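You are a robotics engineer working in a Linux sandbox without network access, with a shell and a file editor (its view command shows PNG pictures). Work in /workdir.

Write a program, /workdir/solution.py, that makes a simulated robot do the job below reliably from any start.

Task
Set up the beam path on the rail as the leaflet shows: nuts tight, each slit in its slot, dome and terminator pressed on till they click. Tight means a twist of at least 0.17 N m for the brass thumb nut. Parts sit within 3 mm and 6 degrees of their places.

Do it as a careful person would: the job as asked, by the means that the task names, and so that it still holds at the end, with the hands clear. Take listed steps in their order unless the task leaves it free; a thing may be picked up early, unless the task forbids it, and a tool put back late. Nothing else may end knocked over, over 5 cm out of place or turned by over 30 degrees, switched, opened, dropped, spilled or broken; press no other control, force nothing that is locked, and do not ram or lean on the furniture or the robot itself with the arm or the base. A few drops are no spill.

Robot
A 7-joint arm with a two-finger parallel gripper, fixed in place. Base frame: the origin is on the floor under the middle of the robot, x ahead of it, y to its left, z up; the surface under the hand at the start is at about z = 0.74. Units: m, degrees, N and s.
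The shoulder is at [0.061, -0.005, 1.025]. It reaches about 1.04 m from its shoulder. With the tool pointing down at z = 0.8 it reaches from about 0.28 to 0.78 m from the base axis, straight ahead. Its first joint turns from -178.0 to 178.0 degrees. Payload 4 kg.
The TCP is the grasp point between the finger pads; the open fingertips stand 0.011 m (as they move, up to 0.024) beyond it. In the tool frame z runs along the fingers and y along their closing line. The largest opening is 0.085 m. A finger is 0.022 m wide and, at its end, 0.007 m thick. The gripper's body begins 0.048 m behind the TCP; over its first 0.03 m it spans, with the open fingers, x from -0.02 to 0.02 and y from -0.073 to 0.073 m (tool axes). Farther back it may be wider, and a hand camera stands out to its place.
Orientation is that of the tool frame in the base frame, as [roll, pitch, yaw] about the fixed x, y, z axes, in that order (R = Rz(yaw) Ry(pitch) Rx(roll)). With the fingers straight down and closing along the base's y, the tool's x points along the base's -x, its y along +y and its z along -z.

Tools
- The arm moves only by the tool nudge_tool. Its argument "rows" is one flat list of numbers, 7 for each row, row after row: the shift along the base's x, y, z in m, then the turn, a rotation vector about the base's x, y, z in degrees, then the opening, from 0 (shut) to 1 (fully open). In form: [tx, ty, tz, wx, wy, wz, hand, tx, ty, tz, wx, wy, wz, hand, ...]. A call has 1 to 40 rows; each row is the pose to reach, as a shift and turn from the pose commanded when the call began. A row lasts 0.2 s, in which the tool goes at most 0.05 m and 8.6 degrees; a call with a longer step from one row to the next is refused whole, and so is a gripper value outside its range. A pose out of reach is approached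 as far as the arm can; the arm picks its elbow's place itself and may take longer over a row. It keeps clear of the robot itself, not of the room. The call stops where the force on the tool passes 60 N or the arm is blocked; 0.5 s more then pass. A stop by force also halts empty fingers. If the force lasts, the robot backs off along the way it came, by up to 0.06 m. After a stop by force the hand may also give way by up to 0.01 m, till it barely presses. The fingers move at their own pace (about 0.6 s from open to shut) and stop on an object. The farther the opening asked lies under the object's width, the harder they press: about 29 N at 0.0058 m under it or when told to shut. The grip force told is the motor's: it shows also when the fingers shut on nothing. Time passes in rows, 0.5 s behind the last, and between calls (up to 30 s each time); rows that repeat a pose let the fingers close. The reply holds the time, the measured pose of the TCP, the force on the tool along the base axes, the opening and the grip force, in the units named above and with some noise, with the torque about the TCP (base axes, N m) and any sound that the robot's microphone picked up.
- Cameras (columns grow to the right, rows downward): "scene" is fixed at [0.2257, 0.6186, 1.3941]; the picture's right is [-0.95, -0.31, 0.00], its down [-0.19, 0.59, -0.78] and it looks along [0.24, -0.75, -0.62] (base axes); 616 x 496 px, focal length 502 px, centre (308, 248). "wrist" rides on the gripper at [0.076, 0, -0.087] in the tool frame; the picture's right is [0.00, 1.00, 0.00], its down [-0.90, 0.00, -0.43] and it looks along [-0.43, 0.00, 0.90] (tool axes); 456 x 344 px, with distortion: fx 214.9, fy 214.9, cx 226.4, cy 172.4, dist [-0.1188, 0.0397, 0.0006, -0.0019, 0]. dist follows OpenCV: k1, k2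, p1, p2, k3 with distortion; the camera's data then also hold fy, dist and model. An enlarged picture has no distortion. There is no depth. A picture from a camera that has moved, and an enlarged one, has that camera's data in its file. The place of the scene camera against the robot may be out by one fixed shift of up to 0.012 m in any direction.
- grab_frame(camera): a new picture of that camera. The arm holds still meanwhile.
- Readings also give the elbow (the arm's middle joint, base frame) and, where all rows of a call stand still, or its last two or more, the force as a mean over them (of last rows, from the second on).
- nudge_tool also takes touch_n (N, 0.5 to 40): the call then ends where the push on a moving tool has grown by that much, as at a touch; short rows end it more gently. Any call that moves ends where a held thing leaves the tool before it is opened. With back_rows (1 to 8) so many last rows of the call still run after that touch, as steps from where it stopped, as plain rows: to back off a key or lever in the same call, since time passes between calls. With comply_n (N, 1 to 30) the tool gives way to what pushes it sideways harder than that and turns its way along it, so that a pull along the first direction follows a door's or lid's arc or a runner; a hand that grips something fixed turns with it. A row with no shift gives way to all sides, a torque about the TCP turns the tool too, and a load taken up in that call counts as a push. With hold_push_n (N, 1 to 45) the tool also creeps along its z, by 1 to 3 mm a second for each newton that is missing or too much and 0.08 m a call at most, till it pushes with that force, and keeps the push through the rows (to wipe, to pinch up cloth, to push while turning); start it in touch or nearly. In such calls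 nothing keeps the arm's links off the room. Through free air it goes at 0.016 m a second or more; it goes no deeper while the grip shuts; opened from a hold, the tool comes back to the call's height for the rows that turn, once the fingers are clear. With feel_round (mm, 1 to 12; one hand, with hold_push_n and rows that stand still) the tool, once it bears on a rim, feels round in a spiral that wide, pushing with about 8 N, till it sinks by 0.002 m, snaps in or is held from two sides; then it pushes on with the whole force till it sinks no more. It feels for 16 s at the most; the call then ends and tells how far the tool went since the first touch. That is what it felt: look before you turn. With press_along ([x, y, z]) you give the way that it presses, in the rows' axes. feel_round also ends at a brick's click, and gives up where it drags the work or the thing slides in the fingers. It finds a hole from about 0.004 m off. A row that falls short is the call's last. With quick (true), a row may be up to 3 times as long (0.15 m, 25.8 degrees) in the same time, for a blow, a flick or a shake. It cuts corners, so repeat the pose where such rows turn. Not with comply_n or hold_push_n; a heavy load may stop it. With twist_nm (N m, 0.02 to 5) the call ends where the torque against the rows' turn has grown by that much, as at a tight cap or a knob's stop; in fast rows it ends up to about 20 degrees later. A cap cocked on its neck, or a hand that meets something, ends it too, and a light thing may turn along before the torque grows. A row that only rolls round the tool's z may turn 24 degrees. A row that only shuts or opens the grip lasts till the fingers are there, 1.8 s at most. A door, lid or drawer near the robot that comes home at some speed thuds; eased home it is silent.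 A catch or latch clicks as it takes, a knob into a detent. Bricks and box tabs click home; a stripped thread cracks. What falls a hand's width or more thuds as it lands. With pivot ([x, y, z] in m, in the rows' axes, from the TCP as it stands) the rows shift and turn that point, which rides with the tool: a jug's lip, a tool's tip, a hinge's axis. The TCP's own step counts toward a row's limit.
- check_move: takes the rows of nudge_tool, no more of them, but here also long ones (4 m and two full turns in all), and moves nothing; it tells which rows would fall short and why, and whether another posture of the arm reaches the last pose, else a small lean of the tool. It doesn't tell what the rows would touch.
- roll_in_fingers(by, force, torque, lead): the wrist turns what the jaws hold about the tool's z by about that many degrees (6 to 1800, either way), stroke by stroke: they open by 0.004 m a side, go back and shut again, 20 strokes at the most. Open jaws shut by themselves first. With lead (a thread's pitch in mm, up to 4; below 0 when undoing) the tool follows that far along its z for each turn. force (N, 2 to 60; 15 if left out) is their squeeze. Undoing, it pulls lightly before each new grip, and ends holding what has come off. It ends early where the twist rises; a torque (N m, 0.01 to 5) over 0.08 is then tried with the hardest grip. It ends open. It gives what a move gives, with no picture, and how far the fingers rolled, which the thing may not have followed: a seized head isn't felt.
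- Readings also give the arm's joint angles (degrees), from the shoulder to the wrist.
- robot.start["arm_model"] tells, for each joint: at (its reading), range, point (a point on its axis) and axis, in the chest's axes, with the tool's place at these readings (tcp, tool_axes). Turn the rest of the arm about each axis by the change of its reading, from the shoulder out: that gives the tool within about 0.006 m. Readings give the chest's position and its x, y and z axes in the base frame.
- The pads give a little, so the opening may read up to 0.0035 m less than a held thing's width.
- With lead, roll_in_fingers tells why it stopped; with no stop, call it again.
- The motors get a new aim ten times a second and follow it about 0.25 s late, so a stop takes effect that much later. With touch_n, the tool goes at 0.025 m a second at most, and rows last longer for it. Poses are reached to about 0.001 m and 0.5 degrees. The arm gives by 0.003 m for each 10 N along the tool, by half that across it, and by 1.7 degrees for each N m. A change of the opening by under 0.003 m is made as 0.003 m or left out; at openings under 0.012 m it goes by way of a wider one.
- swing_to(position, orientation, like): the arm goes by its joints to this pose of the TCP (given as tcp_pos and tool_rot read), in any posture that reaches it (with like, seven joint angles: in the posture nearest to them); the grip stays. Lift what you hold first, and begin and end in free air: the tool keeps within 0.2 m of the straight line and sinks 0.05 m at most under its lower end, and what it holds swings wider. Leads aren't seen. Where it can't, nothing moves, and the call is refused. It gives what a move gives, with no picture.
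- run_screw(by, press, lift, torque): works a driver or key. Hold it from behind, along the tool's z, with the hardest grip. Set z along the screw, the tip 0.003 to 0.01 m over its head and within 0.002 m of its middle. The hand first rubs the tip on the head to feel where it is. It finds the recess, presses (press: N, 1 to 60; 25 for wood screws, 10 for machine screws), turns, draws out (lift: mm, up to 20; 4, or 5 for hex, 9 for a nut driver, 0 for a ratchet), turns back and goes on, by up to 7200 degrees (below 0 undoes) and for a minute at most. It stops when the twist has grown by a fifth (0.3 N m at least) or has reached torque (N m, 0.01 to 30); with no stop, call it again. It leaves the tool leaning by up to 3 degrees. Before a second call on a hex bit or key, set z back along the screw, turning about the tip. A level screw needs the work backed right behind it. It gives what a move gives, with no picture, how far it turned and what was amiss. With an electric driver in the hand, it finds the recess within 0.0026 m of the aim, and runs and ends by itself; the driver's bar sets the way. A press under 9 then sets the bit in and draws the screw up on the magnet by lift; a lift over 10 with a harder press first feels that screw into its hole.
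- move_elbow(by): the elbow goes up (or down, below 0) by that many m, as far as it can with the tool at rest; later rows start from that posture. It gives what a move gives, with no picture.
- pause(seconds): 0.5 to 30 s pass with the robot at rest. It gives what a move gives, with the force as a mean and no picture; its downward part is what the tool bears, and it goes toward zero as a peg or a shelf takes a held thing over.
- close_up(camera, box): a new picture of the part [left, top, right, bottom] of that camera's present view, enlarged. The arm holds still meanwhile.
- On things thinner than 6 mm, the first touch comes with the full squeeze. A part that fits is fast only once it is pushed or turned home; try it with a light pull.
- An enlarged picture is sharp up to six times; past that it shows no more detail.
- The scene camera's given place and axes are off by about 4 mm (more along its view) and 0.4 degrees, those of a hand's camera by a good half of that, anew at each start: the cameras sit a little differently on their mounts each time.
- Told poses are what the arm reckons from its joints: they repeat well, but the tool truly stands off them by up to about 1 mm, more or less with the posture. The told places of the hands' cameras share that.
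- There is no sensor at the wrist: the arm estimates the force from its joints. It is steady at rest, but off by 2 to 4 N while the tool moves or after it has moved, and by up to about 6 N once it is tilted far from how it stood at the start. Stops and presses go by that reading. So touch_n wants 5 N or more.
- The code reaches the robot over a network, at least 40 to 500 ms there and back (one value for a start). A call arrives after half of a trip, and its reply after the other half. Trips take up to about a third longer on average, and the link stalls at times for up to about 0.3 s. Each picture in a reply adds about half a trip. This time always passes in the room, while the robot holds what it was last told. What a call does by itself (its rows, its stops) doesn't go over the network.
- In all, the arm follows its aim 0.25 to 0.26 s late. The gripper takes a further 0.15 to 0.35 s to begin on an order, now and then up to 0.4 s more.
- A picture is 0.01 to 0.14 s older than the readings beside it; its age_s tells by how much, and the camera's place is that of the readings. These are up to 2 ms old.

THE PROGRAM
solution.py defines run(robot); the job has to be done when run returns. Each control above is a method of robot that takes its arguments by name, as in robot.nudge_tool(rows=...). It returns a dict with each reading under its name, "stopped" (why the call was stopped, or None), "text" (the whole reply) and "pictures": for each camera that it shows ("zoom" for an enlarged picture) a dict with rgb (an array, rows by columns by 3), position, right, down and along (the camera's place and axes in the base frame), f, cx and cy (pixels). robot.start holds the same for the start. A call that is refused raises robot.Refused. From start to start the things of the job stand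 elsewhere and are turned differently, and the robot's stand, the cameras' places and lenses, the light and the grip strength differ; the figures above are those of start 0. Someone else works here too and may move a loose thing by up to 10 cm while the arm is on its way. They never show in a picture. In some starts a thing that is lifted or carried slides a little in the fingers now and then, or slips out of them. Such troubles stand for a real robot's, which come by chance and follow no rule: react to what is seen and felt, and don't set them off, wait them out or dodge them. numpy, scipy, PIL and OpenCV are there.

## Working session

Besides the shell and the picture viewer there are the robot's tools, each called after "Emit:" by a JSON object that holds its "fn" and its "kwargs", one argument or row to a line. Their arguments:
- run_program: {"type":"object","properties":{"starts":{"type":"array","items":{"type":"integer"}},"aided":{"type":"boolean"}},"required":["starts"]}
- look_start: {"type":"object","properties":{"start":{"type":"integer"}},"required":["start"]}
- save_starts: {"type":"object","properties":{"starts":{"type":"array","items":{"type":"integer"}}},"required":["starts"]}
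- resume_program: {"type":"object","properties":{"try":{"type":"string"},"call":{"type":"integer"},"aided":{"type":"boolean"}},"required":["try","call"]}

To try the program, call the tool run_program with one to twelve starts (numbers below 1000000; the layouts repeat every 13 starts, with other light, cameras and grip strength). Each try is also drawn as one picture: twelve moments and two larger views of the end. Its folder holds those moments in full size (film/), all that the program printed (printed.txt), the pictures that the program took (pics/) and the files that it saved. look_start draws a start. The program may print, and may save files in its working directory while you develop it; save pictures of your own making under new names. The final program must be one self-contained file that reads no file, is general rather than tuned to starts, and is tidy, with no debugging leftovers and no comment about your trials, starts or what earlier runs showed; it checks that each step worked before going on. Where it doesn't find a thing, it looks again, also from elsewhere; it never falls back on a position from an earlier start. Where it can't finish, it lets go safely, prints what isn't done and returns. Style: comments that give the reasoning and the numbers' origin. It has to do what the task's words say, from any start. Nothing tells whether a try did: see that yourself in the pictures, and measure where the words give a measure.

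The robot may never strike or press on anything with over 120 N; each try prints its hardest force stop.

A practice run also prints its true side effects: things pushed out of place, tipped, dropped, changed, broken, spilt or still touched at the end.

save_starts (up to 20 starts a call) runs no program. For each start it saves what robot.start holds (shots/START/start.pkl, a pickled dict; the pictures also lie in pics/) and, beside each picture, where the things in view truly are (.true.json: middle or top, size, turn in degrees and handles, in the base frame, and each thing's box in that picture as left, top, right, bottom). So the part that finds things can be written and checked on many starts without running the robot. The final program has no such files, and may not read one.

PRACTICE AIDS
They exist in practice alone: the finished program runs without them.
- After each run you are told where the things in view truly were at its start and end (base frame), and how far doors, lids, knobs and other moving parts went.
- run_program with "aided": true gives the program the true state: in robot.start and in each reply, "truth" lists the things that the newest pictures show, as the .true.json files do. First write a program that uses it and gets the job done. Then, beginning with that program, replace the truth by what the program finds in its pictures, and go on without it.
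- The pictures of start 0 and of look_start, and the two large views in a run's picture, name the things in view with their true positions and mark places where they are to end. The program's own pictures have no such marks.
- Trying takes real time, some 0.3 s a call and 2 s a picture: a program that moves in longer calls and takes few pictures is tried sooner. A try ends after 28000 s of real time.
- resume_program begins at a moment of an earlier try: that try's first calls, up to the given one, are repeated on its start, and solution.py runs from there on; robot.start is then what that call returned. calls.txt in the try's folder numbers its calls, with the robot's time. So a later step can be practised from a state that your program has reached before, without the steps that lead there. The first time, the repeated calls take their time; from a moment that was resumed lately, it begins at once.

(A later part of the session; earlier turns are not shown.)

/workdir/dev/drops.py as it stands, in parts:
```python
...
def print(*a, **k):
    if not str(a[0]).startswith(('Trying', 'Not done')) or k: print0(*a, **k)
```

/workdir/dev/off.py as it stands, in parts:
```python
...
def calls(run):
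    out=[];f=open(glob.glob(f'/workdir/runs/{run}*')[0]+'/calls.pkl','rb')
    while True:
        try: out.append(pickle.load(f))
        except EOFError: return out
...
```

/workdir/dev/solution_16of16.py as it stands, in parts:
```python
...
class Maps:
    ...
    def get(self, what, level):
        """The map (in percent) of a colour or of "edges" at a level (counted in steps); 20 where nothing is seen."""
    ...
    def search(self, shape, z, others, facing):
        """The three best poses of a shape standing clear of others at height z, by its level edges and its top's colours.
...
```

Emit:
{"fn": "run_program", "kwargs": {
  "starts": [73,74,75,76]
}}

```text
start 73: the program ran to its end; ended at 1766 s after 590 calls; force stops 0; side effects: none; picture: runs/038_start73/film.png
truly, at the start (base frame, m): alignment rail middle [0.677, -0.108, 0.788], turned -89.0 degrees; silver slit holder middle [0.525, 0.276, 0.772], turned -90.0 degrees; sample stage middle [0.533, 0.173, 0.762], turned -90.0 degrees; teal slit holder middle [0.675, 0.275, 0.772], turned -90.0 degrees; strip detector middle [0.674, 0.171, 0.783], turned -90.0 degrees; brass scatter screen middle [0.617, 0.223, 0.774], turned -90.0 degrees; orange foil cassette middle [0.579, -0.337, 0.755], turned 156.0 degrees; red divergence slit middle [0.638, -0.372, 0.771], turned 87.0 degrees; yellow beam mask middle [0.496, -0.527, 0.771], turned -100.0 degrees; blue guard slit middle [0.743, -0.442, 0.763], turned 71.0 degrees; green receiving slit middle [0.591, -0.601, 0.744], turned -90.0 degrees; white beta filter middle [0.709, -0.45, 0.763], turned 179.0 degrees; purple attenuator middle [0.672, -0.498, 0.763], turned 167.0 degrees; orange foil cassette middle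 [0.577, -0.45, 0.774], turned -90.0 degrees; pink powder mount middle [0.52, -0.415, 0.755], turned -90.0 degrees; brass thumb nut middle [0.454, -0.378, 0.755], turned 90.0 degrees
truly, at the end (base frame, m): alignment rail middle [0.677, -0.108, 0.788], turned -89.0 degrees; silver slit holder middle [0.679, -0.006, 0.784], turned -89.0 degrees; sample stage middle [0.689, -0.103, 0.774], turned -89.0 degrees; teal slit holder middle [0.681, -0.2, 0.784], turned -89.0 degrees; strip detector middle [0.682, -0.292, 0.795], turned -89.0 degrees; brass scatter screen middle [0.714, -0.103, 0.794], turned -89.0 degrees; orange foil cassette middle [0.696, -0.233, 0.803], turned -89.0 degrees; red divergence slit middle [0.694, 0.003, 0.803], turned -89.0 degrees; yellow beam mask middle [0.694, -0.02, 0.803], turned -89.0 degrees; blue guard slit middle [0.694, -0.044, 0.803], turned 90.0 degrees; green receiving slit middle [0.696, -0.161, 0.803], turned -89.0 degrees; white beta filter middle [0.696, -0.185, 0.803], turned 91.0 degrees; purple attenuator middle [0.695, -0.208, 0.803], turned 91.0 degrees; orange foil cassette middle [0.693, 0.028, 0.803], turned -89.0 degrees; pink powder mount middle [0.694, -0.103, 0.791], turned -50.0 degrees; brass thumb nut middle [0.636, -0.103, 0.775], turned 26.0 degrees
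Trying again: the terminator part has shifted.
The beam path is set up.

start 74: the program ran to its end; ended at 2225 s after 788 calls; force stops 0; side effects: beam nut detector on the floor; picture: runs/038_start74/film.png
truly, at the start (base frame, m): alignment rail middle [0.54, -0.17, 0.788], turned -90.0 degrees; silver slit holder middle [0.45, 0.221, 0.772], turned -93.0 degrees; sample stage middle [0.453, 0.117, 0.762], turned -93.0 degrees; teal slit holder middle [0.599, 0.212, 0.772], turned -93.0 degrees; strip detector middle [0.594, 0.109, 0.783], turned -93.0 degrees; brass scatter screen middle [0.539, 0.164, 0.774], turned -93.0 degrees; orange foil cassette middle [0.591, -0.524, 0.763], turned -6.0 degrees; red divergence slit middle [0.555, -0.475, 0.77], turned 0.0 degrees; yellow beam mask middle [0.533, -0.58, 0.774], turned -90.0 degrees; blue guard slit middle [0.521, -0.405, 0.766], turned -180.0 degrees; green receiving slit middle [0.367, -0.488, 0.771], turned -8.0 degrees; white beta filter middle [0.623, -0.482, 0.763], turned -99.0 degrees; purple attenuator middle [0.566, -0.414, 0.763], turned 83.0 degrees; orange foil cassette middle [0.477, -0.5, 0.774], turned -90.0 degrees; pink powder mount middle [0.359, -0.271, 0.747], turned 127.0 degrees; brass thumb nut middle [0.331, -0.468, 0.749], turned -137.0 degrees
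truly, at the end (base frame, m): alignment rail middle [0.54, -0.17, 0.788], turned -90.0 degrees; silver slit holder middle [0.542, -0.068, 0.784], turned -90.0 degrees; sample stage middle [0.551, -0.165, 0.774], turned -90.0 degrees; teal slit holder middle [0.542, -0.262, 0.784], turned -90.0 degrees; strip detector middle [0.542, -0.355, 0.795], turned -90.0 degrees; brass scatter screen middle [0.539, 0.164, 0.774], turned -93.0 degrees; orange foil cassette middle [0.591, -0.524, 0.763], turned -6.0 degrees; red divergence slit middle [0.56, -0.475, 0.76], turned 0.0 degrees; yellow beam mask middle [0.533, -0.58, 0.774], turned -90.0 degrees; green receiving slit middle [0.367, -0.488, 0.771], turned -8.0 degrees; white beta filter middle [0.623, -0.482, 0.763], turned -99.0 degrees; orange foil cassette middle [0.477, -0.5, 0.774], turned -90.0 degrees; pink powder mount middle [0.359, -0.271, 0.747], turned 127.0 degrees; brass thumb nut middle [0.499, -0.165, 0.775], turned -5.0 degrees; brass thumb nut middle [0.499, -0.068, 0.775], turned 65.0 degrees; brass thumb nut middle [0.499, -0.262, 0.775], turned 2.0 degrees
Trying again: the nut part slipped out of the fingers.
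Trying again: the nut part slipped out of the fingers.
Stopped: the nut part is nowhere to be seen.
Not done: the nut part on the detector.
Not done: the orange part on the silver.
Not done: the red part on the silver.
Not done: the yellow part on the silver.
Not done: the blue part on the silver.
Not done: the green part on the teal.
Not done: the white part on the teal.
Not done: the purple part on the teal.
Not done: the orange part on the teal.
Not done: the powder part on the stage.
Not done: the dome part on the rail.
Not done: the screen part on the stage.
Not done: the terminator part on the detector.

start 75: the program ran to its end; ended at 1622 s after 595 calls; force stops 0; side effects: none; picture: runs/038_start75/film.png
truly, at the start (base frame, m): alignment rail middle [0.504, -0.112, 0.788], turned -92.0 degrees; silver slit holder middle [0.394, 0.271, 0.772], turned -93.0 degrees; sample stage middle [0.398, 0.168, 0.762], turned -93.0 degrees; teal slit holder middle [0.544, 0.264, 0.772], turned -93.0 degrees; strip detector middle [0.539, 0.16, 0.783], turned -93.0 degrees; brass scatter screen middle [0.484, 0.215, 0.774], turned -93.0 degrees; orange foil cassette middle [0.501, -0.348, 0.763], turned 88.0 degrees; red divergence slit middle [0.536, -0.403, 0.763], turned -84.0 degrees; yellow beam mask middle [0.451, -0.567, 0.771], turned -11.0 degrees; blue guard slit middle [0.577, -0.492, 0.763], turned -68.0 degrees; green receiving slit middle [0.329, -0.328, 0.744], turned 114.0 degrees; white beta filter middle [0.525, -0.488, 0.763], turned 24.0 degrees; purple attenuator middle [0.58, -0.418, 0.763], turned -171.0 degrees; orange foil cassette middle [0.427, -0.45, 0.774], turned -90.0 degrees; pink powder mount middle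 [0.382, -0.398, 0.755], turned -1.0 degrees; brass thumb nut middle [0.277, -0.487, 0.747], turned 69.0 degrees
truly, at the end (base frame, m): alignment rail middle [0.504, -0.112, 0.788], turned -92.0 degrees; silver slit holder middle [0.511, -0.009, 0.784], turned -92.0 degrees; sample stage middle [0.516, -0.107, 0.774], turned -92.0 degrees; teal slit holder middle [0.503, -0.203, 0.784], turned -92.0 degrees; strip detector middle [0.499, -0.296, 0.795], turned -92.0 degrees; brass scatter screen middle [0.541, -0.108, 0.794], turned -92.0 degrees; orange foil cassette middle [0.517, -0.238, 0.803], turned -92.0 degrees; red divergence slit middle [0.526, -0.002, 0.803], turned 88.0 degrees; yellow beam mask middle [0.525, -0.025, 0.803], turned 88.0 degrees; blue guard slit middle [0.525, -0.048, 0.803], turned -93.0 degrees; green receiving slit middle [0.52, -0.165, 0.803], turned 88.0 degrees; white beta filter middle [0.518, -0.189, 0.803], turned -92.0 degrees; purple attenuator middle [0.518, -0.212, 0.803], turned 88.0 degrees; orange foil cassette middle [0.528, 0.023, 0.803], turned -93.0 degrees; pink powder mount middle [0.523, -0.107, 0.791], turned 42.0 degrees; brass thumb nut middle [0.464, -0.105, 0.775], turned -35.0 degrees
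Trying again: the fingers did not close properly on the terminator part.
The beam path is set up.

start 76: the program ran to its end; ended at 1747 s after 624 calls; force stops 0; side effects: beam nut inlet on the floor; picture: runs/038_start76/film.png
truly, at the start (base frame, m): alignment rail middle [0.521, -0.165, 0.788], turned -95.0 degrees; silver slit holder middle [0.399, 0.229, 0.772], turned -90.0 degrees; sample stage middle [0.408, 0.126, 0.762], turned -90.0 degrees; teal slit holder middle [0.549, 0.229, 0.772], turned -90.0 degrees; strip detector middle [0.549, 0.125, 0.783], turned -90.0 degrees; brass scatter screen middle [0.492, 0.177, 0.774], turned -90.0 degrees; orange foil cassette middle [0.557, -0.46, 0.763], turned 146.0 degrees; red divergence slit middle [0.483, -0.54, 0.774], turned -90.0 degrees; yellow beam mask middle [0.455, -0.604, 0.77], turned -152.0 degrees; blue guard slit middle [0.483, -0.46, 0.774], turned -90.0 degrees; green receiving slit middle [0.387, -0.615, 0.771], turned 27.0 degrees; white beta filter middle [0.558, -0.529, 0.763], turned 146.0 degrees; purple attenuator middle [0.428, -0.435, 0.771], turned -88.0 degrees; orange foil cassette middle [0.52, -0.526, 0.763], turned 176.0 degrees; pink powder mount middle [0.391, -0.356, 0.747], turned -95.0 degrees; brass thumb nut middle [0.302, -0.411, 0.749], turned 0.0 degrees
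truly, at the end (base frame, m): alignment rail middle [0.521, -0.165, 0.788], turned -95.0 degrees; silver slit holder middle [0.534, -0.063, 0.784], turned -95.0 degrees; sample stage middle [0.533, -0.161, 0.774], turned -95.0 degrees; teal slit holder middle [0.516, -0.257, 0.784], turned -95.0 degrees; strip detector middle [0.507, -0.349, 0.795], turned -95.0 degrees; brass scatter screen middle [0.492, 0.177, 0.774], turned -90.0 degrees; orange foil cassette middle [0.557, -0.46, 0.763], turned 146.0 degrees; red divergence slit middle [0.483, -0.54, 0.774], turned -90.0 degrees; yellow beam mask middle [0.455, -0.604, 0.77], turned -153.0 degrees; blue guard slit middle [0.483, -0.46, 0.774], turned -90.0 degrees; green receiving slit middle [0.387, -0.615, 0.771], turned 27.0 degrees; white beta filter middle [0.558, -0.529, 0.763], turned 146.0 degrees; purple attenuator middle [0.428, -0.435, 0.771], turned -88.0 degrees; orange foil cassette middle [0.52, -0.526, 0.763], turned 176.0 degrees; pink powder mount middle [0.391, -0.356, 0.747], turned -95.0 degrees; brass thumb nut middle [0.473, -0.253, 0.775], turned -70.0 degrees
Trying again: the nut part slipped out of the fingers.
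Trying again: the nut part slipped out of the fingers.
Stopped: the nut part is nowhere to be seen.
Not done: the nut part on the detector.
Not done: the orange part on the silver.
Not done: the red part on the silver.
Not done: the yellow part on the silver.
Not done: the blue part on the silver.
Not done: the green part on the teal.
Not done: the white part on the teal.
Not done: the purple part on the teal.
Not done: the orange part on the teal.
Not done: the powder part on the stage.
Not done: the dome part on the rail.
Not done: the screen part on the stage.
Not done: the terminator part on the detector.
```

View /workdir/runs/038_start76/film.png

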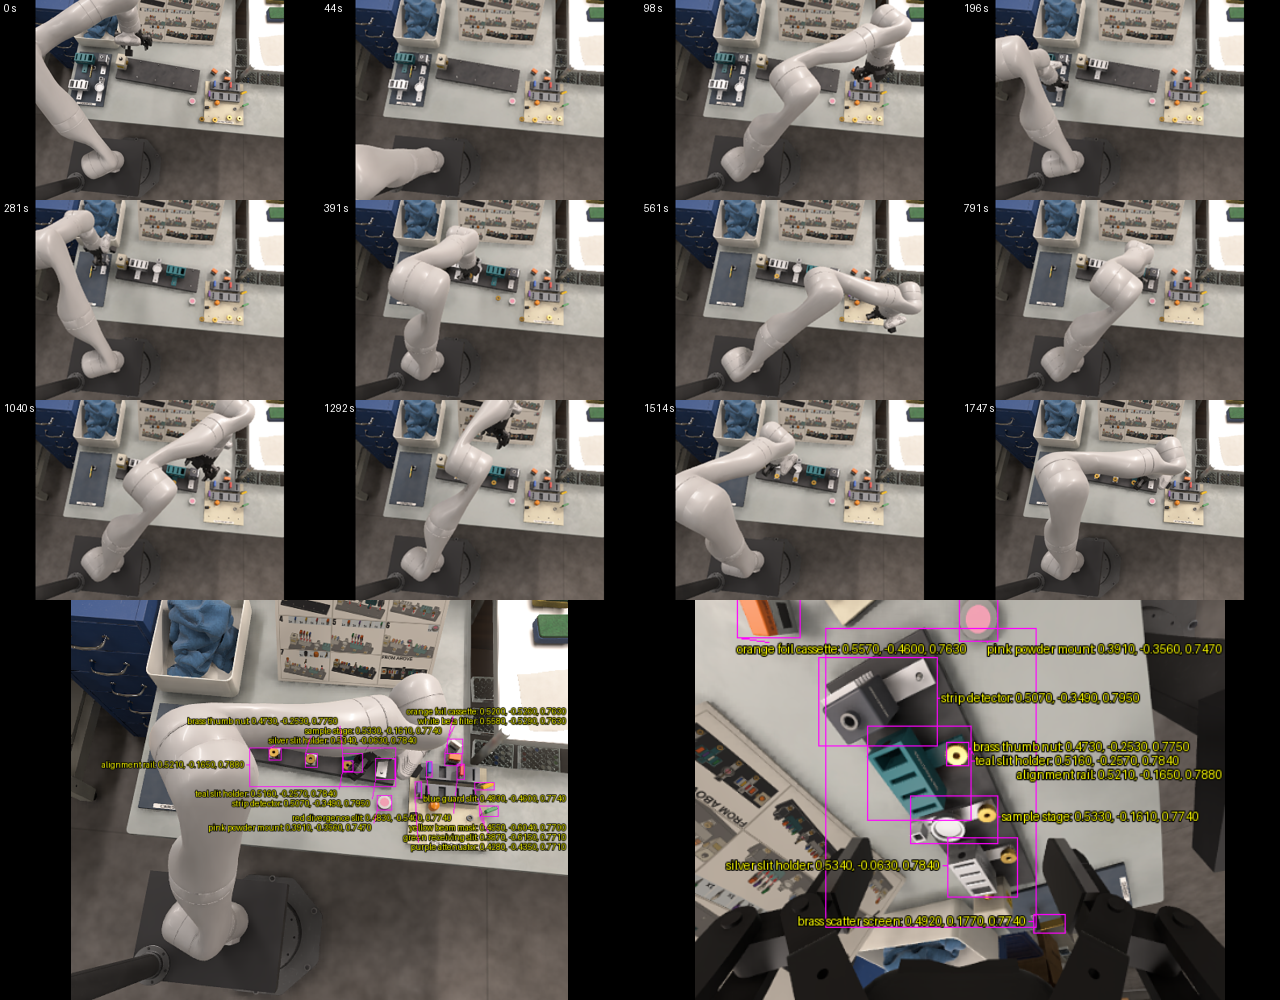

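```bash
cd /workdir; for s in 74 76; do echo == $s; awk '{print $1,$2,$4}' runs/038_start$s/calls.txt | awk '{k=$3; if(k!=p){printf "%s%s@%s:%s", (NR>1?" ":""), $1,int($2),substr(k,1,4)}; p=k}' | cut -c1-3300; echo; done; cat runs/038_start76/pics/$(ls runs/038_start76/pics | grep zoom.json | sed -n 50p) | head -c 700
```

```text
== 74
1@2:nudg 3@10:swin 4@14:nudg 5@14:grab 6@18:nudg 7@18:grab 8@22:nudg 9@22:grab 10@26:nudg 11@26:grab 12@30:nudg 13@30:grab 14@34:nudg 15@34:grab 16@38:nudg 17@38:grab 18@48:nudg 19@49:clos 25@56:nudg 26@57:clos 32@64:nudg 33@65:clos 39@73:nudg 40@74:clos 46@83:nudg 47@83:clos 53@91:nudg 54@92:clos 60@127:nudg 61@127:clos 62@133:nudg 63@133:clos 64@139:nudg 65@139:clos 66@150:nudg 68@154:clos 69@155:nudg 72@163:clos 73@166:nudg 75@172:clos 77@175:nudg 78@175:clos 80@177:nudg 84@186:clos 85@193:nudg 87@195:clos 88@196:nudg 91@204:clos 92@207:nudg 94@213:clos 96@216:nudg 97@216:clos 99@218:nudg 103@227:clos 104@232:nudg 106@237:clos 107@238:nudg 110@246:clos 111@248:nudg 113@256:clos 115@259:nudg 116@259:clos 118@261:nudg 122@270:clos 123@276:nudg 125@278:clos 126@280:nudg 129@288:clos 130@290:nudg 132@298:clos 134@301:nudg 135@301:clos 137@303:nudg 141@312:clos 142@316:nudg 144@318:clos 145@319:nudg 148@327:clos 149@329:nudg 151@337:clos 153@339:nudg 154@340:clos 156@342:nudg 173@508:roll 174@510:nudg 175@510:clos 176@512:nudg 179@522:clos 180@523:nudg 183@530:clos 184@533:nudg 186@542:clos 188@545:nudg 189@545:clos 191@547:nudg 209@690:roll 210@692:nudg 211@692:clos 212@701:nudg 215@704:clos 216@705:nudg 219@712:clos 220@715:nudg 223@722:clos 227@728:nudg 228@728:clos 232@737:nudg 234@743:clos 238@754:nudg 240@756:clos 241@757:nudg 244@765:clos 245@767:nudg 248@773:clos 252@781:nudg 253@781:clos 257@789:nudg 258@790:clos 262@812:nudg 263@812:clos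 267@821:nudg 268@821:clos 272@827:nudg 273@828:clos 277@845:nudg 278@845:clos 282@854:nudg 283@854:clos 287@863:nudg 288@863:clos 292@885:nudg 293@885:clos 294@890:nudg 295@890:clos 296@897:nudg 297@897:clos 298@917:nudg 300@919:clos 301@920:nudg 304@928:clos 305@930:nudg 310@946:clos 311@947:nudg 313@950:clos 317@959:nudg 318@960:clos 322@967:nudg 323@968:clos 327@983:nudg 328@983:clos 332@988:nudg 333@988:clos 337@997:nudg 339@1002:clos 343@1013:nudg 344@1014:clos 348@1020:nudg 349@1021:clos 353@1030:nudg 355@1033:clos 359@1048:nudg 360@1048:clos 361@1053:nudg 362@1054:clos 363@1060:nudg 364@1060:clos 365@1071:nudg 366@1071:clos 367@1076:nudg 368@1076:clos 369@1083:nudg 370@1084:clos 371@1095:nudg 373@1098:move 374@1099:clos 375@1100:nudg 378@1107:clos 379@1110:nudg 385@1130:clos 386@1138:nudg 387@1138:clos 388@1144:nudg 389@1146:move 390@1146:clos 391@1154:nudg 393@1157:clos 394@1170:nudg 395@1170:clos 399@1176:nudg 400@1177:clos 404@1184:nudg 405@1185:clos 409@1191:nudg 410@1191:clos 411@1197:nudg 412@1197:clos 413@1202:nudg 414@1203:clos 415@1214:nudg 416@1215:clos 420@1221:nudg 421@1222:clos 425@1229:nudg 426@1229:clos 430@1245:nudg 431@1245:clos 432@1251:nudg 433@1251:clos 434@1256:nudg 435@1257:clos 436@1270:nudg 437@1271:clos 441@1280:nudg 443@1283:clos 447@1287:nudg 448@1288:clos 452@1293:nudg 453@1293:clos 454@1298:nudg 455@1299:clos 456@1304:nudg 457@1304:clos 458@1316:nudg 459@1317:clos 460@1322:nudg 461@1322:clos 462@1328:nudg 463@1328:clos 464@1346:nudg 465@1347:clos 466@1348:nudg 469@1355:clos 470@1358:nudg 472@1364:clos 474@1367:nudg 475@1367:clos 477@1369:nudg 492@1522:roll 493@1524:nudg 494@1525:clos 495@1527:nudg 496@1528:clos 500@1535:nudg 501@1535:clos 505@1543:nudg 506@1543:clos 510@1551:nudg 511@1552:clos 512@1557:nudg 513@1557:clos 514@1565:nudg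 516@1568:clos 517@1579:nudg 5

== 76
1@2:nudg 3@13:swin 4@20:nudg 5@20:grab 6@24:nudg 7@24:grab 8@28:nudg 9@28:grab 10@32:nudg 11@32:grab 12@36:nudg 13@36:grab 14@40:nudg 15@40:grab 16@44:nudg 17@44:grab 18@55:nudg 19@55:clos 25@63:nudg 26@63:clos 32@73:nudg 34@79:clos 40@87:nudg 41@87:clos 47@97:nudg 49@101:clos 55@106:nudg 56@107:clos 62@146:nudg 63@146:clos 64@147:nudg 67@155:clos 68@158:nudg 70@164:clos 72@167:nudg 73@167:clos 75@169:nudg 79@178:clos 80@185:nudg 82@187:clos 83@188:nudg 86@196:clos 87@198:nudg 89@204:clos 91@207:nudg 92@207:clos 94@209:nudg 98@218:clos 99@223:nudg 101@228:clos 102@229:nudg 105@237:clos 106@240:nudg 108@248:clos 110@250:nudg 111@251:clos 113@253:nudg 117@261:clos 118@270:nudg 120@273:clos 121@275:nudg 124@282:clos 125@285:nudg 127@293:clos 129@296:nudg 130@296:clos 132@298:nudg 136@307:clos 137@311:nudg 139@313:clos 140@314:nudg 143@322:clos 144@324:nudg 147@333:clos 151@341:nudg 152@342:clos 156@351:nudg 158@356:clos 162@367:nudg 165@372:clos 166@374:nudg 169@381:clos 170@383:nudg 173@394:clos 175@397:nudg 176@397:clos 178@399:nudg 197@542:roll 198@544:nudg 199@544:clos 200@546:nudg 203@562:move 204@562:clos 205@564:nudg 208@571:clos 209@574:nudg 211@580:clos 213@583:nudg 214@583:clos 216@585:nudg 233@719:roll 234@721:nudg 235@721:clos 236@725:nudg 238@726:clos 239@727:nudg 242@735:clos 243@737:nudg 245@744:clos 247@747:nudg 248@747:clos 250@749:nudg 268@884:roll 269@886:nudg 272@900:roll 273@902:nudg 276@917:roll 277@918:nudg 280@933:roll 281@935:nudg 284@949:roll 285@950:nudg 288@971:roll 289@974:nudg 290@974:clos 291@979:nudg 293@980:clos 294@981:nudg 297@988:clos 298@991:nudg 301@995:clos 305@1003:nudg 306@1003:clos 310@1012:nudg 312@1017:clos 316@1032:nudg 317@1033:clos 321@1039:nudg 322@1040:clos 326@1046:nudg 327@1047:clos 331@1063:nudg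 332@1064:clos 336@1071:nudg 337@1071:clos 341@1080:nudg 342@1080:clos 346@1094:nudg 347@1094:clos 348@1102:nudg 350@1105:clos 351@1108:nudg 352@1109:clos 353@1121:nudg 354@1121:clos 355@1128:nudg 356@1129:clos 357@1135:nudg 358@1136:clos 359@1147:nudg 360@1147:clos 364@1155:nudg 365@1155:clos 369@1162:nudg 370@1162:clos 374@1167:nudg 375@1168:clos 376@1173:nudg 377@1173:clos 378@1179:nudg 379@1181:move 380@1181:clos 381@1193:nudg 382@1193:clos 386@1198:nudg 387@1199:clos 391@1208:nudg 393@1213:clos 397@1225:nudg 398@1225:clos 399@1231:nudg 400@1232:clos 401@1237:nudg 402@1238:clos 403@1250:nudg 404@1250:clos 408@1260:nudg 409@1260:clos 413@1266:nudg 414@1266:clos 418@1284:nudg 419@1284:clos 423@1292:nudg 424@1292:clos 428@1300:nudg 429@1301:move 430@1302:clos 434@1316:nudg 435@1317:clos 436@1320:nudg 437@1320:clos 438@1328:nudg 440@1331:clos 441@1342:nudg 442@1342:clos 446@1348:nudg 447@1348:clos 451@1357:nudg 453@1362:clos 457@1374:nudg 458@1374:clos 459@1381:nudg 460@1381:clos 461@1387:nudg 462@1387:clos 463@1397:nudg 464@1398:clos 468@1404:nudg 469@1405:clos 473@1412:nudg 474@1412:clos 478@1428:nudg 479@1429:clos 483@1437:nudg 484@1437:clos 488@1444:nudg 489@1446:move 490@1447:clos 494@1458:nudg 495@1459:clos 499@1464:nudg 500@1464:clos 504@1473:nudg 505@1474:move 506@1475:clos 510@1489:nudg 511@1489:clos 515@1494:nudg 516@1495:clos 520@1504:nudg 522@1508:clos 526@1514:nudg 527@1514:clos 528@1519:nudg 529@1520:clos 530@1526:nudg 531@1526:clos 532@1537:nudg 533@1538:clos 537@1545:nudg 538@1545:clos 

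{"position": [0.6123, -0.1739, 0.9331], "right": [-0.162, -0.9868, -0.0035], "down": [-0.9009, 0.1464, 0.4087], "along": [-0.4028, 0.0693, -0.9126], "f": 346.7, "cx": 224.4, "cy": 156.9, "age_s": 0.045}
```

```bash
cd /workdir && cat > dev/slips.py <<'E'
import glob,re,collections
takes=collections.Counter(); slips=collections.Counter()
for f in sorted(glob.glob('runs/*/log.txt')):
    d=f[:-8]; L=open(f).read().splitlines()
    try: C={int(l.split()[0]):l for l in open(d+'/calls.log') if l[0].isdigit()}
    except Exception: continue
    last=None
    for l in L:
        m=re.match(r'\[(\d+) \d+s\] take (\w+) (.*)',l)
        if m: last=m; takes[m[2]]+=1
        m=re.match(r'\[(\d+) \d+s\] TROUBLE the (\w+) part slipped',l)
        if m and last:
            slips[m[2]]+=1; n=int(m[1]); c=C.get(n,''); p=C.get(n-1,'')
            g=lambda s,k:(re.search(k+r': ([^;]*)',s) or [0,'?'])[1].strip()
            print(d[5:],m[2],'calls after take',n-int(last[1]),re.search(r"\{.*?\}",c)[0] if c else '', 'from',g(p,'tcp_pos'),'at',g(c,'tcp_pos'),g(c,'heard'),'|',g(c,'stopped[^:]*')[:0],(re.search(r'stopped in row \d+',c) or [''])[0], '|',re.sub(r'cost \S+ ','',last[3])[:60])
print({k:(slips[k],takes[k]) for k in takes})
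E
python3 dev/slips.py | cut -c1-260 | tail -45; grep -h "^165 " runs/033_start50/calls.log | cut -c1-900
```

```text
023_start10 green calls after take 12 {'rows': 1} from [0.3361, -0.2392, 0.8529] at [0.3361, -0.2392, 0.8528] ? |   | lean in part 90 lean 6 tip [-0.5  0.  28.9] 30 42
023_start10 white calls after take 10 {'rows': 1} from [0.517, -0.2837, 0.9051] at [0.5173, -0.2842, 0.905] ? |   | lean in part 15 lean 15 tip [-5.5  0.  33.1] 30 42
023_start10 dome calls after take 10 {'rows': 1} from [0.4538, -0.1734, 0.8714] at [0.4538, -0.1738, 0.8714] ? |   | lean in part 0 lean 0 tip [0.  0.  1.5] 24.8 36.8
023_start11 stage calls after take 10 {'rows': 1} from [0.4893, -0.0443, 0.8925] at [0.4889, -0.0441, 0.8922] ? |   | lean in part 0 lean 1 tip [ 0.  0. 11.] 47.4 59.4
023_start11 detector calls after take 9 {'rows': 29} from [0.5627, 0.1272, 0.8329] at [0.5627, 0.1278, 0.9417] ? |  stopped in row 6 | lean in part 0 lean 0 tip [ 0.  0. 41.] 46 58
023_start11 nut calls after take 10 {'rows': 1} from [0.3379, -0.5026, 0.8583] at [0.338, -0.5028, 0.8583] ? |   | lean in part 0 lean 1 tip [0. 0. 4.] 24.8 36.8
023_start11 blue calls after take 9 {'rows': 1} from [0.5216, -0.2398, 0.9162] at [0.5217, -0.2401, 0.9151] ? |   | lean in part 0 lean 1 tip [ 0.  0. 31.] 30 42
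023_start11 green calls after take 10 {'rows': 1} from [0.5313, -0.2264, 0.9143] at [0.5316, -0.2265, 0.9137] ? |   | lean in part 0 lean 1 tip [ 0.  0. 31.] 30 42
023_start11 white calls after take 10 {'rows': 1} from [0.5379, -0.3061, 0.9056] at [0.5378, -0.3058, 0.9051] ? |   | lean in part 15 lean 15 tip [-1.8  0.  31.9] 30 42
023_start11 screen calls after take 9 {'rows': 1} from [0.5649, -0.0508, 0.9257] at [0.5641, -0.0504, 0.9259] ? |   | lean in part 0 lean 3 tip [ 0.  0. 31.] 10 22
023_start11 screen calls after take 7 {'rows': 8, 'touch_n': 15} from ? at [0.3817, -0.0323, 0.7788] ? |  stopped in row 5 | lean in part 90 lean 12 tip [-1.5 -4.  25. ] 50 62
023_start8 stage calls after take 10 {'rows': 1} from [0.6321, 0.0097, 0.8921] at [0.6322, 0.0093, 0.8926] ? |   | lean in part 0 lean 0 tip [ 0.  0. 11.] 47.4 59.4
023_start8 detector calls after take 10 {'rows': 1} from [0.6966, -0.2647, 0.9255] at [0.6965, -0.2654, 0.9261] ? |   | lean in part 15 lean 15 tip [ 0.7  0.  44.3] 46 58
023_start9 stage calls after take 10 {'rows': 1} from [0.499, 0.0025, 0.9103] at [0.4991, 0.0028, 0.9107] ? |   | lean in part 0 lean 0 tip [ 0.  0. 11.] 47.4 59.4
023_start9 stage calls after take 10 {'rows': 31} from [0.3725, -0.1163, 0.7876] at [0.3737, -0.1345, 0.7905] ? |  stopped in row 17 | lean in part 180 lean 1 tip [ 0.   0.  25.5] 47.4 59.4
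023_start9 detector calls after take 10 {'rows': 1} from [0.56, -0.3311, 0.923] at [0.5601, -0.3312, 0.9232] ? |   | lean in part 0 lean 0 tip [ 0.  0. 41.] 46 58
024_start11 stage calls after take 10 {'rows': 1} from [0.4887, -0.0455, 0.8919] at [0.4886, -0.0446, 0.8919] ? |   | lean in part 0 lean 0 tip [ 0.  0. 11.] 47.4 59.4
024_start11 detector calls after take 10 {'rows': 1} from [0.5245, -0.3272, 0.9231] at [0.5244, -0.3267, 0.9235] ? |   | lean in part 0 lean 0 tip [ 0.  0. 41.] 46 58
024_start11 nut calls after take 11 {'rows': 1} from [0.3461, -0.484, 0.859] at [0.346, -0.484, 0.859] ? |   | lean in part 0 lean 1 tip [0. 0. 4.] 24.8 36.8
024_start11 blue calls after take 9 {'rows': 1} from [0.5212, -0.2401, 0.9166] at [0.5213, -0.2397, 0.9161] ? |   | lean in part 0 lean 0 tip [ 0.  0. 31.] 30 42
024_start11 green calls after take 9 {'rows': 1} from [0.5304, -0.2261, 0.9135] at [0.5307, -0.2268, 0.9133] ? |   | lean in part 0 lean 1 tip [ 0.  0. 31.] 30 42
024_start11 white calls after take 10 {'rows': 1} from [0.5373, -0.3052, 0.9062] at [0.537, -0.3053, 0.9057] ? |   | lean in part 15 lean 15 tip [ 1.8 -0.  31.9] 30 42
024_start11 white calls after take 9 {'rows': 8, 'touch_n': 15} from ? at [0.5339, -0.4508, 0.7876] ? |  stopped in row 7 | lean in part 60 lean 26 tip [ 3.9  0.  35.2] 30 36
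024_start11 screen calls after take 9 {'rows': 1} from [0.5639, -0.0499, 0.9263] at [0.5638, -0.0512, 0.9268] ? |   | lean in part 0 lean 2 tip [ 0.  0. 31.] 10 22
024_start12 stage calls after take 10 {'rows': 1} from [0.3941, -0.0074, 0.9097] at [0.394, -0.0071, 0.9098] ? |   | lean in part 0 lean 1 tip [ 0.  0. 11.] 47.4 59.4
024_start12 detector calls after take 10 {'rows': 1} from [0.4603, -0.3288, 0.9228] at [0.4603, -0.3284, 0.9229] ? |   | lean in part 0 lean 0 tip [ 0.  0. 41.] 46 58
024_start12 nut calls after take 11 {'rows': 1} from [0.2921, -0.4756, 0.8601] at [0.2921, -0.4754, 0.8599] ? |   | lean in part 0 lean 2 tip [0. 0. 4.] 24.8 36.8
024_start12 blue calls after take 11 {'rows': 1} from [0.4882, -0.3464, 0.9107] at [0.4882, -0.3469, 0.9105] ? |   | lean in part 15 lean 15 tip [ 1.8 -0.  31.9] 30 42
024_start12 green calls after take 9 {'rows': 1} from [0.4369, -0.3112, 0.9054] at [0.4368, -0.3116, 0.9051] ? |   | lean in part 0 lean 0 tip [-4.  0. 31.] 30 42
024_start8 stage calls after take 10 {'rows': 1} from [0.6326, 0.0098, 0.8939] at [0.6323, 0.009, 0.894] ? |   | lean in part 0 lean 1 tip [ 0.  0. 11.] 47.4 59.4
024_start8 detector calls after take 10 {'rows': 1} from [0.6969, -0.2649, 0.9249] at [0.697, -0.2649, 0.9255] ? |   | lean in part 15 lean 15 tip [ 0.7  0.  44.3] 46 58
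024_start8 detector calls after take 27 {'rows': 28} from [0.697, -0.2871, 0.8474] at [0.5181, -0.1938, 0.8906] thud |  stopped in row 20 | lean in part 0 lean 1 tip [ 0.  0. 41.] 46 58
024_start8 nut calls after take 11 {'rows': 1} from [0.4863, -0.3983, 0.8614] at [0.4864, -0.3982, 0.8615] ? |   | lean in part 0 lean 2 tip [0. 0. 4.] 24.8 36.8
024_start8 nut calls after take 9 {'rows': 24} from [0.459, -0.4504, 0.7992] at [0.5573, -0.2577, 0.8734] thud |  stopped in row 15 | lean in part 0 lean 1 tip [0. 0. 4.] 24.8 36.8
024_start8 blue calls after take 10 {'rows': 1} from [0.6972, -0.2096, 0.9203] at [0.6974, -0.2097, 0.92] ? |   | lean in part 30 lean 30 tip [ 0.   4.2 42. ] 9 21
024_start9 stage calls after take 10 {'rows': 1} from [0.4993, 0.0028, 0.9103] at [0.4992, 0.0024, 0.9103] ? |   | lean in part 0 lean 0 tip [ 0.  0. 11.] 47.4 59.4
024_start9 stage calls after take 9 {'rows': 8, 'touch_n': 15} from ? at [0.3892, -0.1872, 0.7894] ? |  stopped in row 8 | lean in part 150 lean 30 tip [ 0.   6.9 19.6] 47.4 59.4
026_start32 nut calls after take 9 {'rows': 8, 'touch_n': 15} from ? at [0.3701, -0.4937, 0.7982] ? |  stopped in row 8 | lean in part 0 lean 2 tip [0. 0. 4.] 24.8 36.8
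026_start32 white calls after take 9 {'rows': 23} from [0.613, -0.5154, 0.825] at [0.6134, -0.5162, 0.907] ? |  stopped in row 5 | lean in part 15 lean 15 tip [ 0.   3.4 40.1] 9 21
026_start34 orange calls after take 8 {'rows': 24} from [0.4625, -0.2584, 0.8161] at [0.4991, -0.2547, 0.8854] ? |  stopped in row 10 | lean in part 0 lean 1 tip [ 0.  0. 31.] 30 42
031_start35 silver calls after take 9 {'rows': 24} from [0.4652, 0.2204, 0.8222] at [0.522, 0.0433, 0.9244] thud |  stopped in row 18 | lean in part 0 lean 0 tip [ 0.  0. 30.] 44 56
033_start50 nut calls after take 9 {'rows': 27} from [0.3027, -0.474, 0.7984] at [0.4295, -0.1938, 0.8762] thud |  stopped in row 19 | lean in part 0 lean 1 tip [0. 0. 4.] 24.8 36.8
033_start51 green calls after take 7 {'rows': 8, 'touch_n': 15} from ? at [0.3999, -0.6118, 0.8224] ? |  stopped in row 7 | lean in part 0 lean 0 tip [ 4.  0. 31.] 30 42
033_start58 white calls after take 9 {'rows': 23} from [0.6159, -0.5167, 0.8247] at [0.6017, -0.4365, 0.9166] thud |  stopped in row 13 | lean in part 15 lean 15 tip [ 0.  -2.2 38.8] 9 21
{'silver': (3, 55), 'stage': (13, 65), 'teal': (1, 31), 'detector': (10, 70), 'nut': (9, 159), 'orange': (1, 60), 'red': (0, 51), 'yellow': (2, 29), 'blue': (6, 41), 'green': (6, 38), 'white': (6, 36), 'purple': (0, 36), 'powder': (1, 21), 'dome': (1, 29), 'sc
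165 nudge_tool {'rows': 27} | clock: 339.4 ; tcp_pos: [0.4295, -0.1938, 0.8762] ; tool_rot: [179.4, -0.1, -67.1] ; force: [-0.6, -1.8, -0.5] ; moment: [0.31, -0.16, -0.01] ; grip_width: 0.0 ; grasp_force: 25.6 ; joint angles: [-15.3, 27.0, 16.9, 106.9, -9.6, 47.7, -30.2] ; elbow: [0.245, -0.056, 1.399] ; joints allow a turn about the tool's z of: [200.0, -280.0] ; chest position: [-0.0002, -0.0003, 1.0248] ; chest axes: [[1.0, -0.0001, 0.0], [0.0001, 1.0, 0.0], [0.0, 0.0, 1.0]] ; heard: thud ; stopped in row 19: the held thing left the tool; the commanded pose is now the measured one
```

```bash
cd /workdir && python3 dev/slips.py | grep -v "{'rows': 1}" | cut -c1-215 | sed 's/calls after take//; s/lean in part//; s/stopped in//' | tail -32; echo; sed -n '218,224p;303,314p' runs/038_start74/calls.txt | tr '\n' ';'; echo; sed -n '142,148p;296,302p' runs/038_start76/calls.txt | tr '\n' ';'; echo; cat dev/drops.py | head -60
```

```text
019_start54 silver  13 {'rows': 26} from ? at [0.5244, -0.0089, 0.8425] ? |   row 1 |  0 lean 0 tip [ 0.  0. 30.] 44 56
019_start59 yellow  9 {'rows': 34} from [0.3565, 0.3057, 0.7902] at [0.3837, 0.4016, 0.884] ? |   row 24 |  45 lean 40 tip [ 5.3  0.  36.9] 30 42
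019_start59 powder  9 {'rows': 23} from [0.554, 0.1089, 0.7978] at [0.554, 0.1097, 0.8527] ? |   row 5 |  0 lean 1 tip [0.  0.  4.5] 35 47
020_start55 yellow  8 {'rows': 30} from [0.3266, -0.5031, 0.817] at [0.4879, -0.2275, 0.9028] thud |   row 21 |  0 lean 0 tip [ 0.  0. 31.] 30 42
020_start56 silver  7 {'rows': 8, 'touch_n': 15} from ? at [0.4069, -0.084, 0.8244] ? |   row 8 |  30 lean 30 tip [-30.6   0.   44.2] 44 56
022_start6 detector  8 {'rows': 8, 'touch_n': 15} from ? at [0.5952, 0.1095, 0.834] ? |   row 8 |  0 lean 0 tip [ 0.  0. 41.] 46 58
023_start11 detector  9 {'rows': 29} from [0.5627, 0.1272, 0.8329] at [0.5627, 0.1278, 0.9417] ? |   row 6 |  0 lean 0 tip [ 0.  0. 41.] 46 58
023_start11 screen  7 {'rows': 8, 'touch_n': 15} from ? at [0.3817, -0.0323, 0.7788] ? |   row 5 |  90 lean 12 tip [-1.5 -4.  25. ] 50 62
023_start9 stage  10 {'rows': 31} from [0.3725, -0.1163, 0.7876] at [0.3737, -0.1345, 0.7905] ? |   row 17 |  180 lean 1 tip [ 0.   0.  25.5] 47.4 59.4
024_start11 white  9 {'rows': 8, 'touch_n': 15} from ? at [0.5339, -0.4508, 0.7876] ? |   row 7 |  60 lean 26 tip [ 3.9  0.  35.2] 30 36
024_start8 detector  27 {'rows': 28} from [0.697, -0.2871, 0.8474] at [0.5181, -0.1938, 0.8906] thud |   row 20 |  0 lean 1 tip [ 0.  0. 41.] 46 58
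024_start8 nut  9 {'rows': 24} from [0.459, -0.4504, 0.7992] at [0.5573, -0.2577, 0.8734] thud |   row 15 |  0 lean 1 tip [0. 0. 4.] 24.8 36.8
024_start9 stage  9 {'rows': 8, 'touch_n': 15} from ? at [0.3892, -0.1872, 0.7894] ? |   row 8 |  150 lean 30 tip [ 0.   6.9 19.6] 47.4 59.4
026_start32 nut  9 {'rows': 8, 'touch_n': 15} from ? at [0.3701, -0.4937, 0.7982] ? |   row 8 |  0 lean 2 tip [0. 0. 4.] 24.8 36.8
026_start32 white  9 {'rows': 23} from [0.613, -0.5154, 0.825] at [0.6134, -0.5162, 0.907] ? |   row 5 |  15 lean 15 tip [ 0.   3.4 40.1] 9 21
026_start34 orange  8 {'rows': 24} from [0.4625, -0.2584, 0.8161] at [0.4991, -0.2547, 0.8854] ? |   row 10 |  0 lean 1 tip [ 0.  0. 31.] 30 42
031_start35 silver  9 {'rows': 24} from [0.4652, 0.2204, 0.8222] at [0.522, 0.0433, 0.9244] thud |   row 18 |  0 lean 0 tip [ 0.  0. 30.] 44 56
033_start50 nut  9 {'rows': 27} from [0.3027, -0.474, 0.7984] at [0.4295, -0.1938, 0.8762] thud |   row 19 |  0 lean 1 tip [0. 0. 4.] 24.8 36.8
033_start51 green  7 {'rows': 8, 'touch_n': 15} from ? at [0.3999, -0.6118, 0.8224] ? |   row 7 |  0 lean 0 tip [ 4.  0. 31.] 30 42
033_start58 white  9 {'rows': 23} from [0.6159, -0.5167, 0.8247] at [0.6017, -0.4365, 0.9166] thud |   row 13 |  15 lean 15 tip [ 0.  -2.2 38.8] 9 21
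{'silver': (3, 55), 'stage': (13, 65), 'teal': (1, 31), 'detector': (10, 70), 'nut': (9, 159), 'orange': (1, 60), 'red': (0, 51), 'yellow': (2, 29), 'blue': (6, 41), 'green': (6, 38), 'white': (6, 36), 'purple': (0,

218 712.2 s nudge_tool;219 712.5 s close_up;220 715.2 s nudge_tool;221 718.3 s nudge_tool;222 721.8 s nudge_tool;223 722.1 s close_up;224 722.7 s close_up;303 927.6 s nudge_tool;304 928.0 s close_up;305 930.6 s nudge_tool;306 936.5 s nudge_tool;307 942.3 s nudge_tool;308 943.8 s nudge_tool;309 945.8 s nudge_tool;310 946.1 s close_up;311 947.5 s nudge_tool;312 950.5 s nudge_tool;313 950.9 s close_up;314 951.4 s close_up;
142 321.7 s nudge_tool;143 322.1 s close_up;144 324.8 s nudge_tool;145 330.6 s nudge_tool;146 332.9 s nudge_tool;147 333.2 s close_up;148 333.7 s close_up;296 988.6 s nudge_tool;297 988.9 s close_up;298 991.6 s nudge_tool;299 993.3 s nudge_tool;300 995.6 s nudge_tool;301 995.9 s close_up;302 996.4 s close_up;
import random as _random
_DROP = dict(rng=None, done=set(), seat=None, p=0.5)
_move0, _fill0 = Arm.move, Job.fill
def _move(self, *legs):
    rng = _DROP['rng'] = _DROP['rng'] or _random.Random(float(self.robot.start['pictures']['wrist']['f']))
    poses = [T for p in legs for T in p + p[-1:]][:-1]
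    if self.held and len(poses) > 12 and _DROP['seat'] not in _DROP['done']:
        _DROP['done'].add(_DROP['seat'])
        if rng.random() < _DROP['p']:
            k = rng.randrange(3, len(poses) - 3)
            log('INJECT', self.held.name, (poses[k] @ self.held.T)[:3, 3])
            self.follow(poses[:k + 3], [0] * (k - 1) + [self.grip + 15] * 4)
            self.fingers(0)
            raise Trouble('inject: still held')
    _move0(self, *legs)
def _fill(self, seat):
    _DROP['seat'] = self.seats.index(seat)
    try: _fill0(self, seat)
    except Stuck as e:
        log('STUCK', e); print('STUCK', e)
        if seat.kind in STATIONS: raise
def _do(self):
    self.bench.survey()
    for seat in self.seats: self.fill(seat)
Arm.move, Job.fill, Job.do = _move, _fill, _do
print0 = print
def print(*a, **k):
    if not str(a[0]).startswith(('Trying', 'Not done')) or k: print0(*a, **k)
```

```bash
cd /workdir && cp -r dev/src dev/src_v11 && sed -n '/def travel/,/^class Room/p' dev/src/e_arm.py | grep -n "# dev" | cut -c1-200; cat dev/t49.py; grep -c swing_to runs/03[3-8]_start*/calls.txt | tr '\n' ' ' | sed 's/runs\///g; s/\/calls.txt//g'; ls runs/033_start50/state* | wc -l; grep -n "route(" dev/src/*.py dev/dev.py | cut -c1-170; sed -n 1,200p dev/dev.py | grep -n "^def \|^class "
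```

```text
16:            log("AFRESH", self.joints)  # dev
exec(open('/workdir/dev/off.py').read())
def job_at(run,state):
    class Rb:
        start=pickle.load(open(glob.glob(f'/workdir/runs/{run}*')[0]+'/calls.pkl','rb'))[2]
    return load_state(Rb,glob.glob(f'/workdir/runs/{run}*')[0]+f'/state{state:03d}.pkl')
def kept(run):
    f=open(glob.glob(f'/workdir/runs/{run}*')[0]+'/keep.pkl','rb');out=[]
    while True:
        try: out.append(pickle.load(f))
        except EOFError: return out
if __name__=='__main__':
    job=job_at('020_start57',481);b=job.bench;seat=job.seats[-1];b.loose=[]
    for k in kept('020_start57'):
        if k['call'] in(488,500,536):
            for T in(k['start'],k['fitted']):
                held=Thing('terminator',SHAPES['terminator'],T);goals=job.seat_pose(seat)@symmetries('terminator');tools=goals@inverse(T)
                aw=awkwardness(tools[None],np.array([k['opening']]))[0];around=Surroundings(b,held)
                print(k['call'],[(i,round(aw[i],1),round(around.firm.gap(hand_at(tools[i],k['opening']),.005)/MM,1),round(around.firm.gap(hand_at(tools[i],k['opening']+6),.005)/MM,1)) for i in np.argsort(aw)[:7]].__repr__().replace('np.float64','').replace('np.int64',''))
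033_start50:1 033_start51:1 033_start58:1 033_start60:1 034_start46:2 034_start47:1 034_start48:1 034_start49:1 035_start61:1 035_start62:1 035_start63:1 035_start64:1 036_start65:1 036_start66:1 036_start67:1 036_start68:1 037_start70:1 037_start71:2 037_start72:2 037_start82:1 038_start73:1 038_start74:1 038_start75:1 038_start76:1 25
dev/src/e_arm.py:223:            routes = (route(self.aim, goal, max(self.opening, 0 if self.held else opening), self.held, room, self.headroom, margin)
dev/src/e_arm.py:242:def route(start, goal, opening, held, room, headroom, margin):
5:def log(*a):
8:def mm(x): return np.round(np.asarray(x) / MM, 1)
9:def overlay(v, things, others=(), sc=1, label=''):
16:def snap(label, v, things, others=()):
19:def sheet(ims, cols, out='/workdir/pics/m.png'):
23:class Recorder:
37:def save_state(job, tag):
43:def load_state(robot, path):
65:def keep(tag, view, tool, held, load, others, opening):
```

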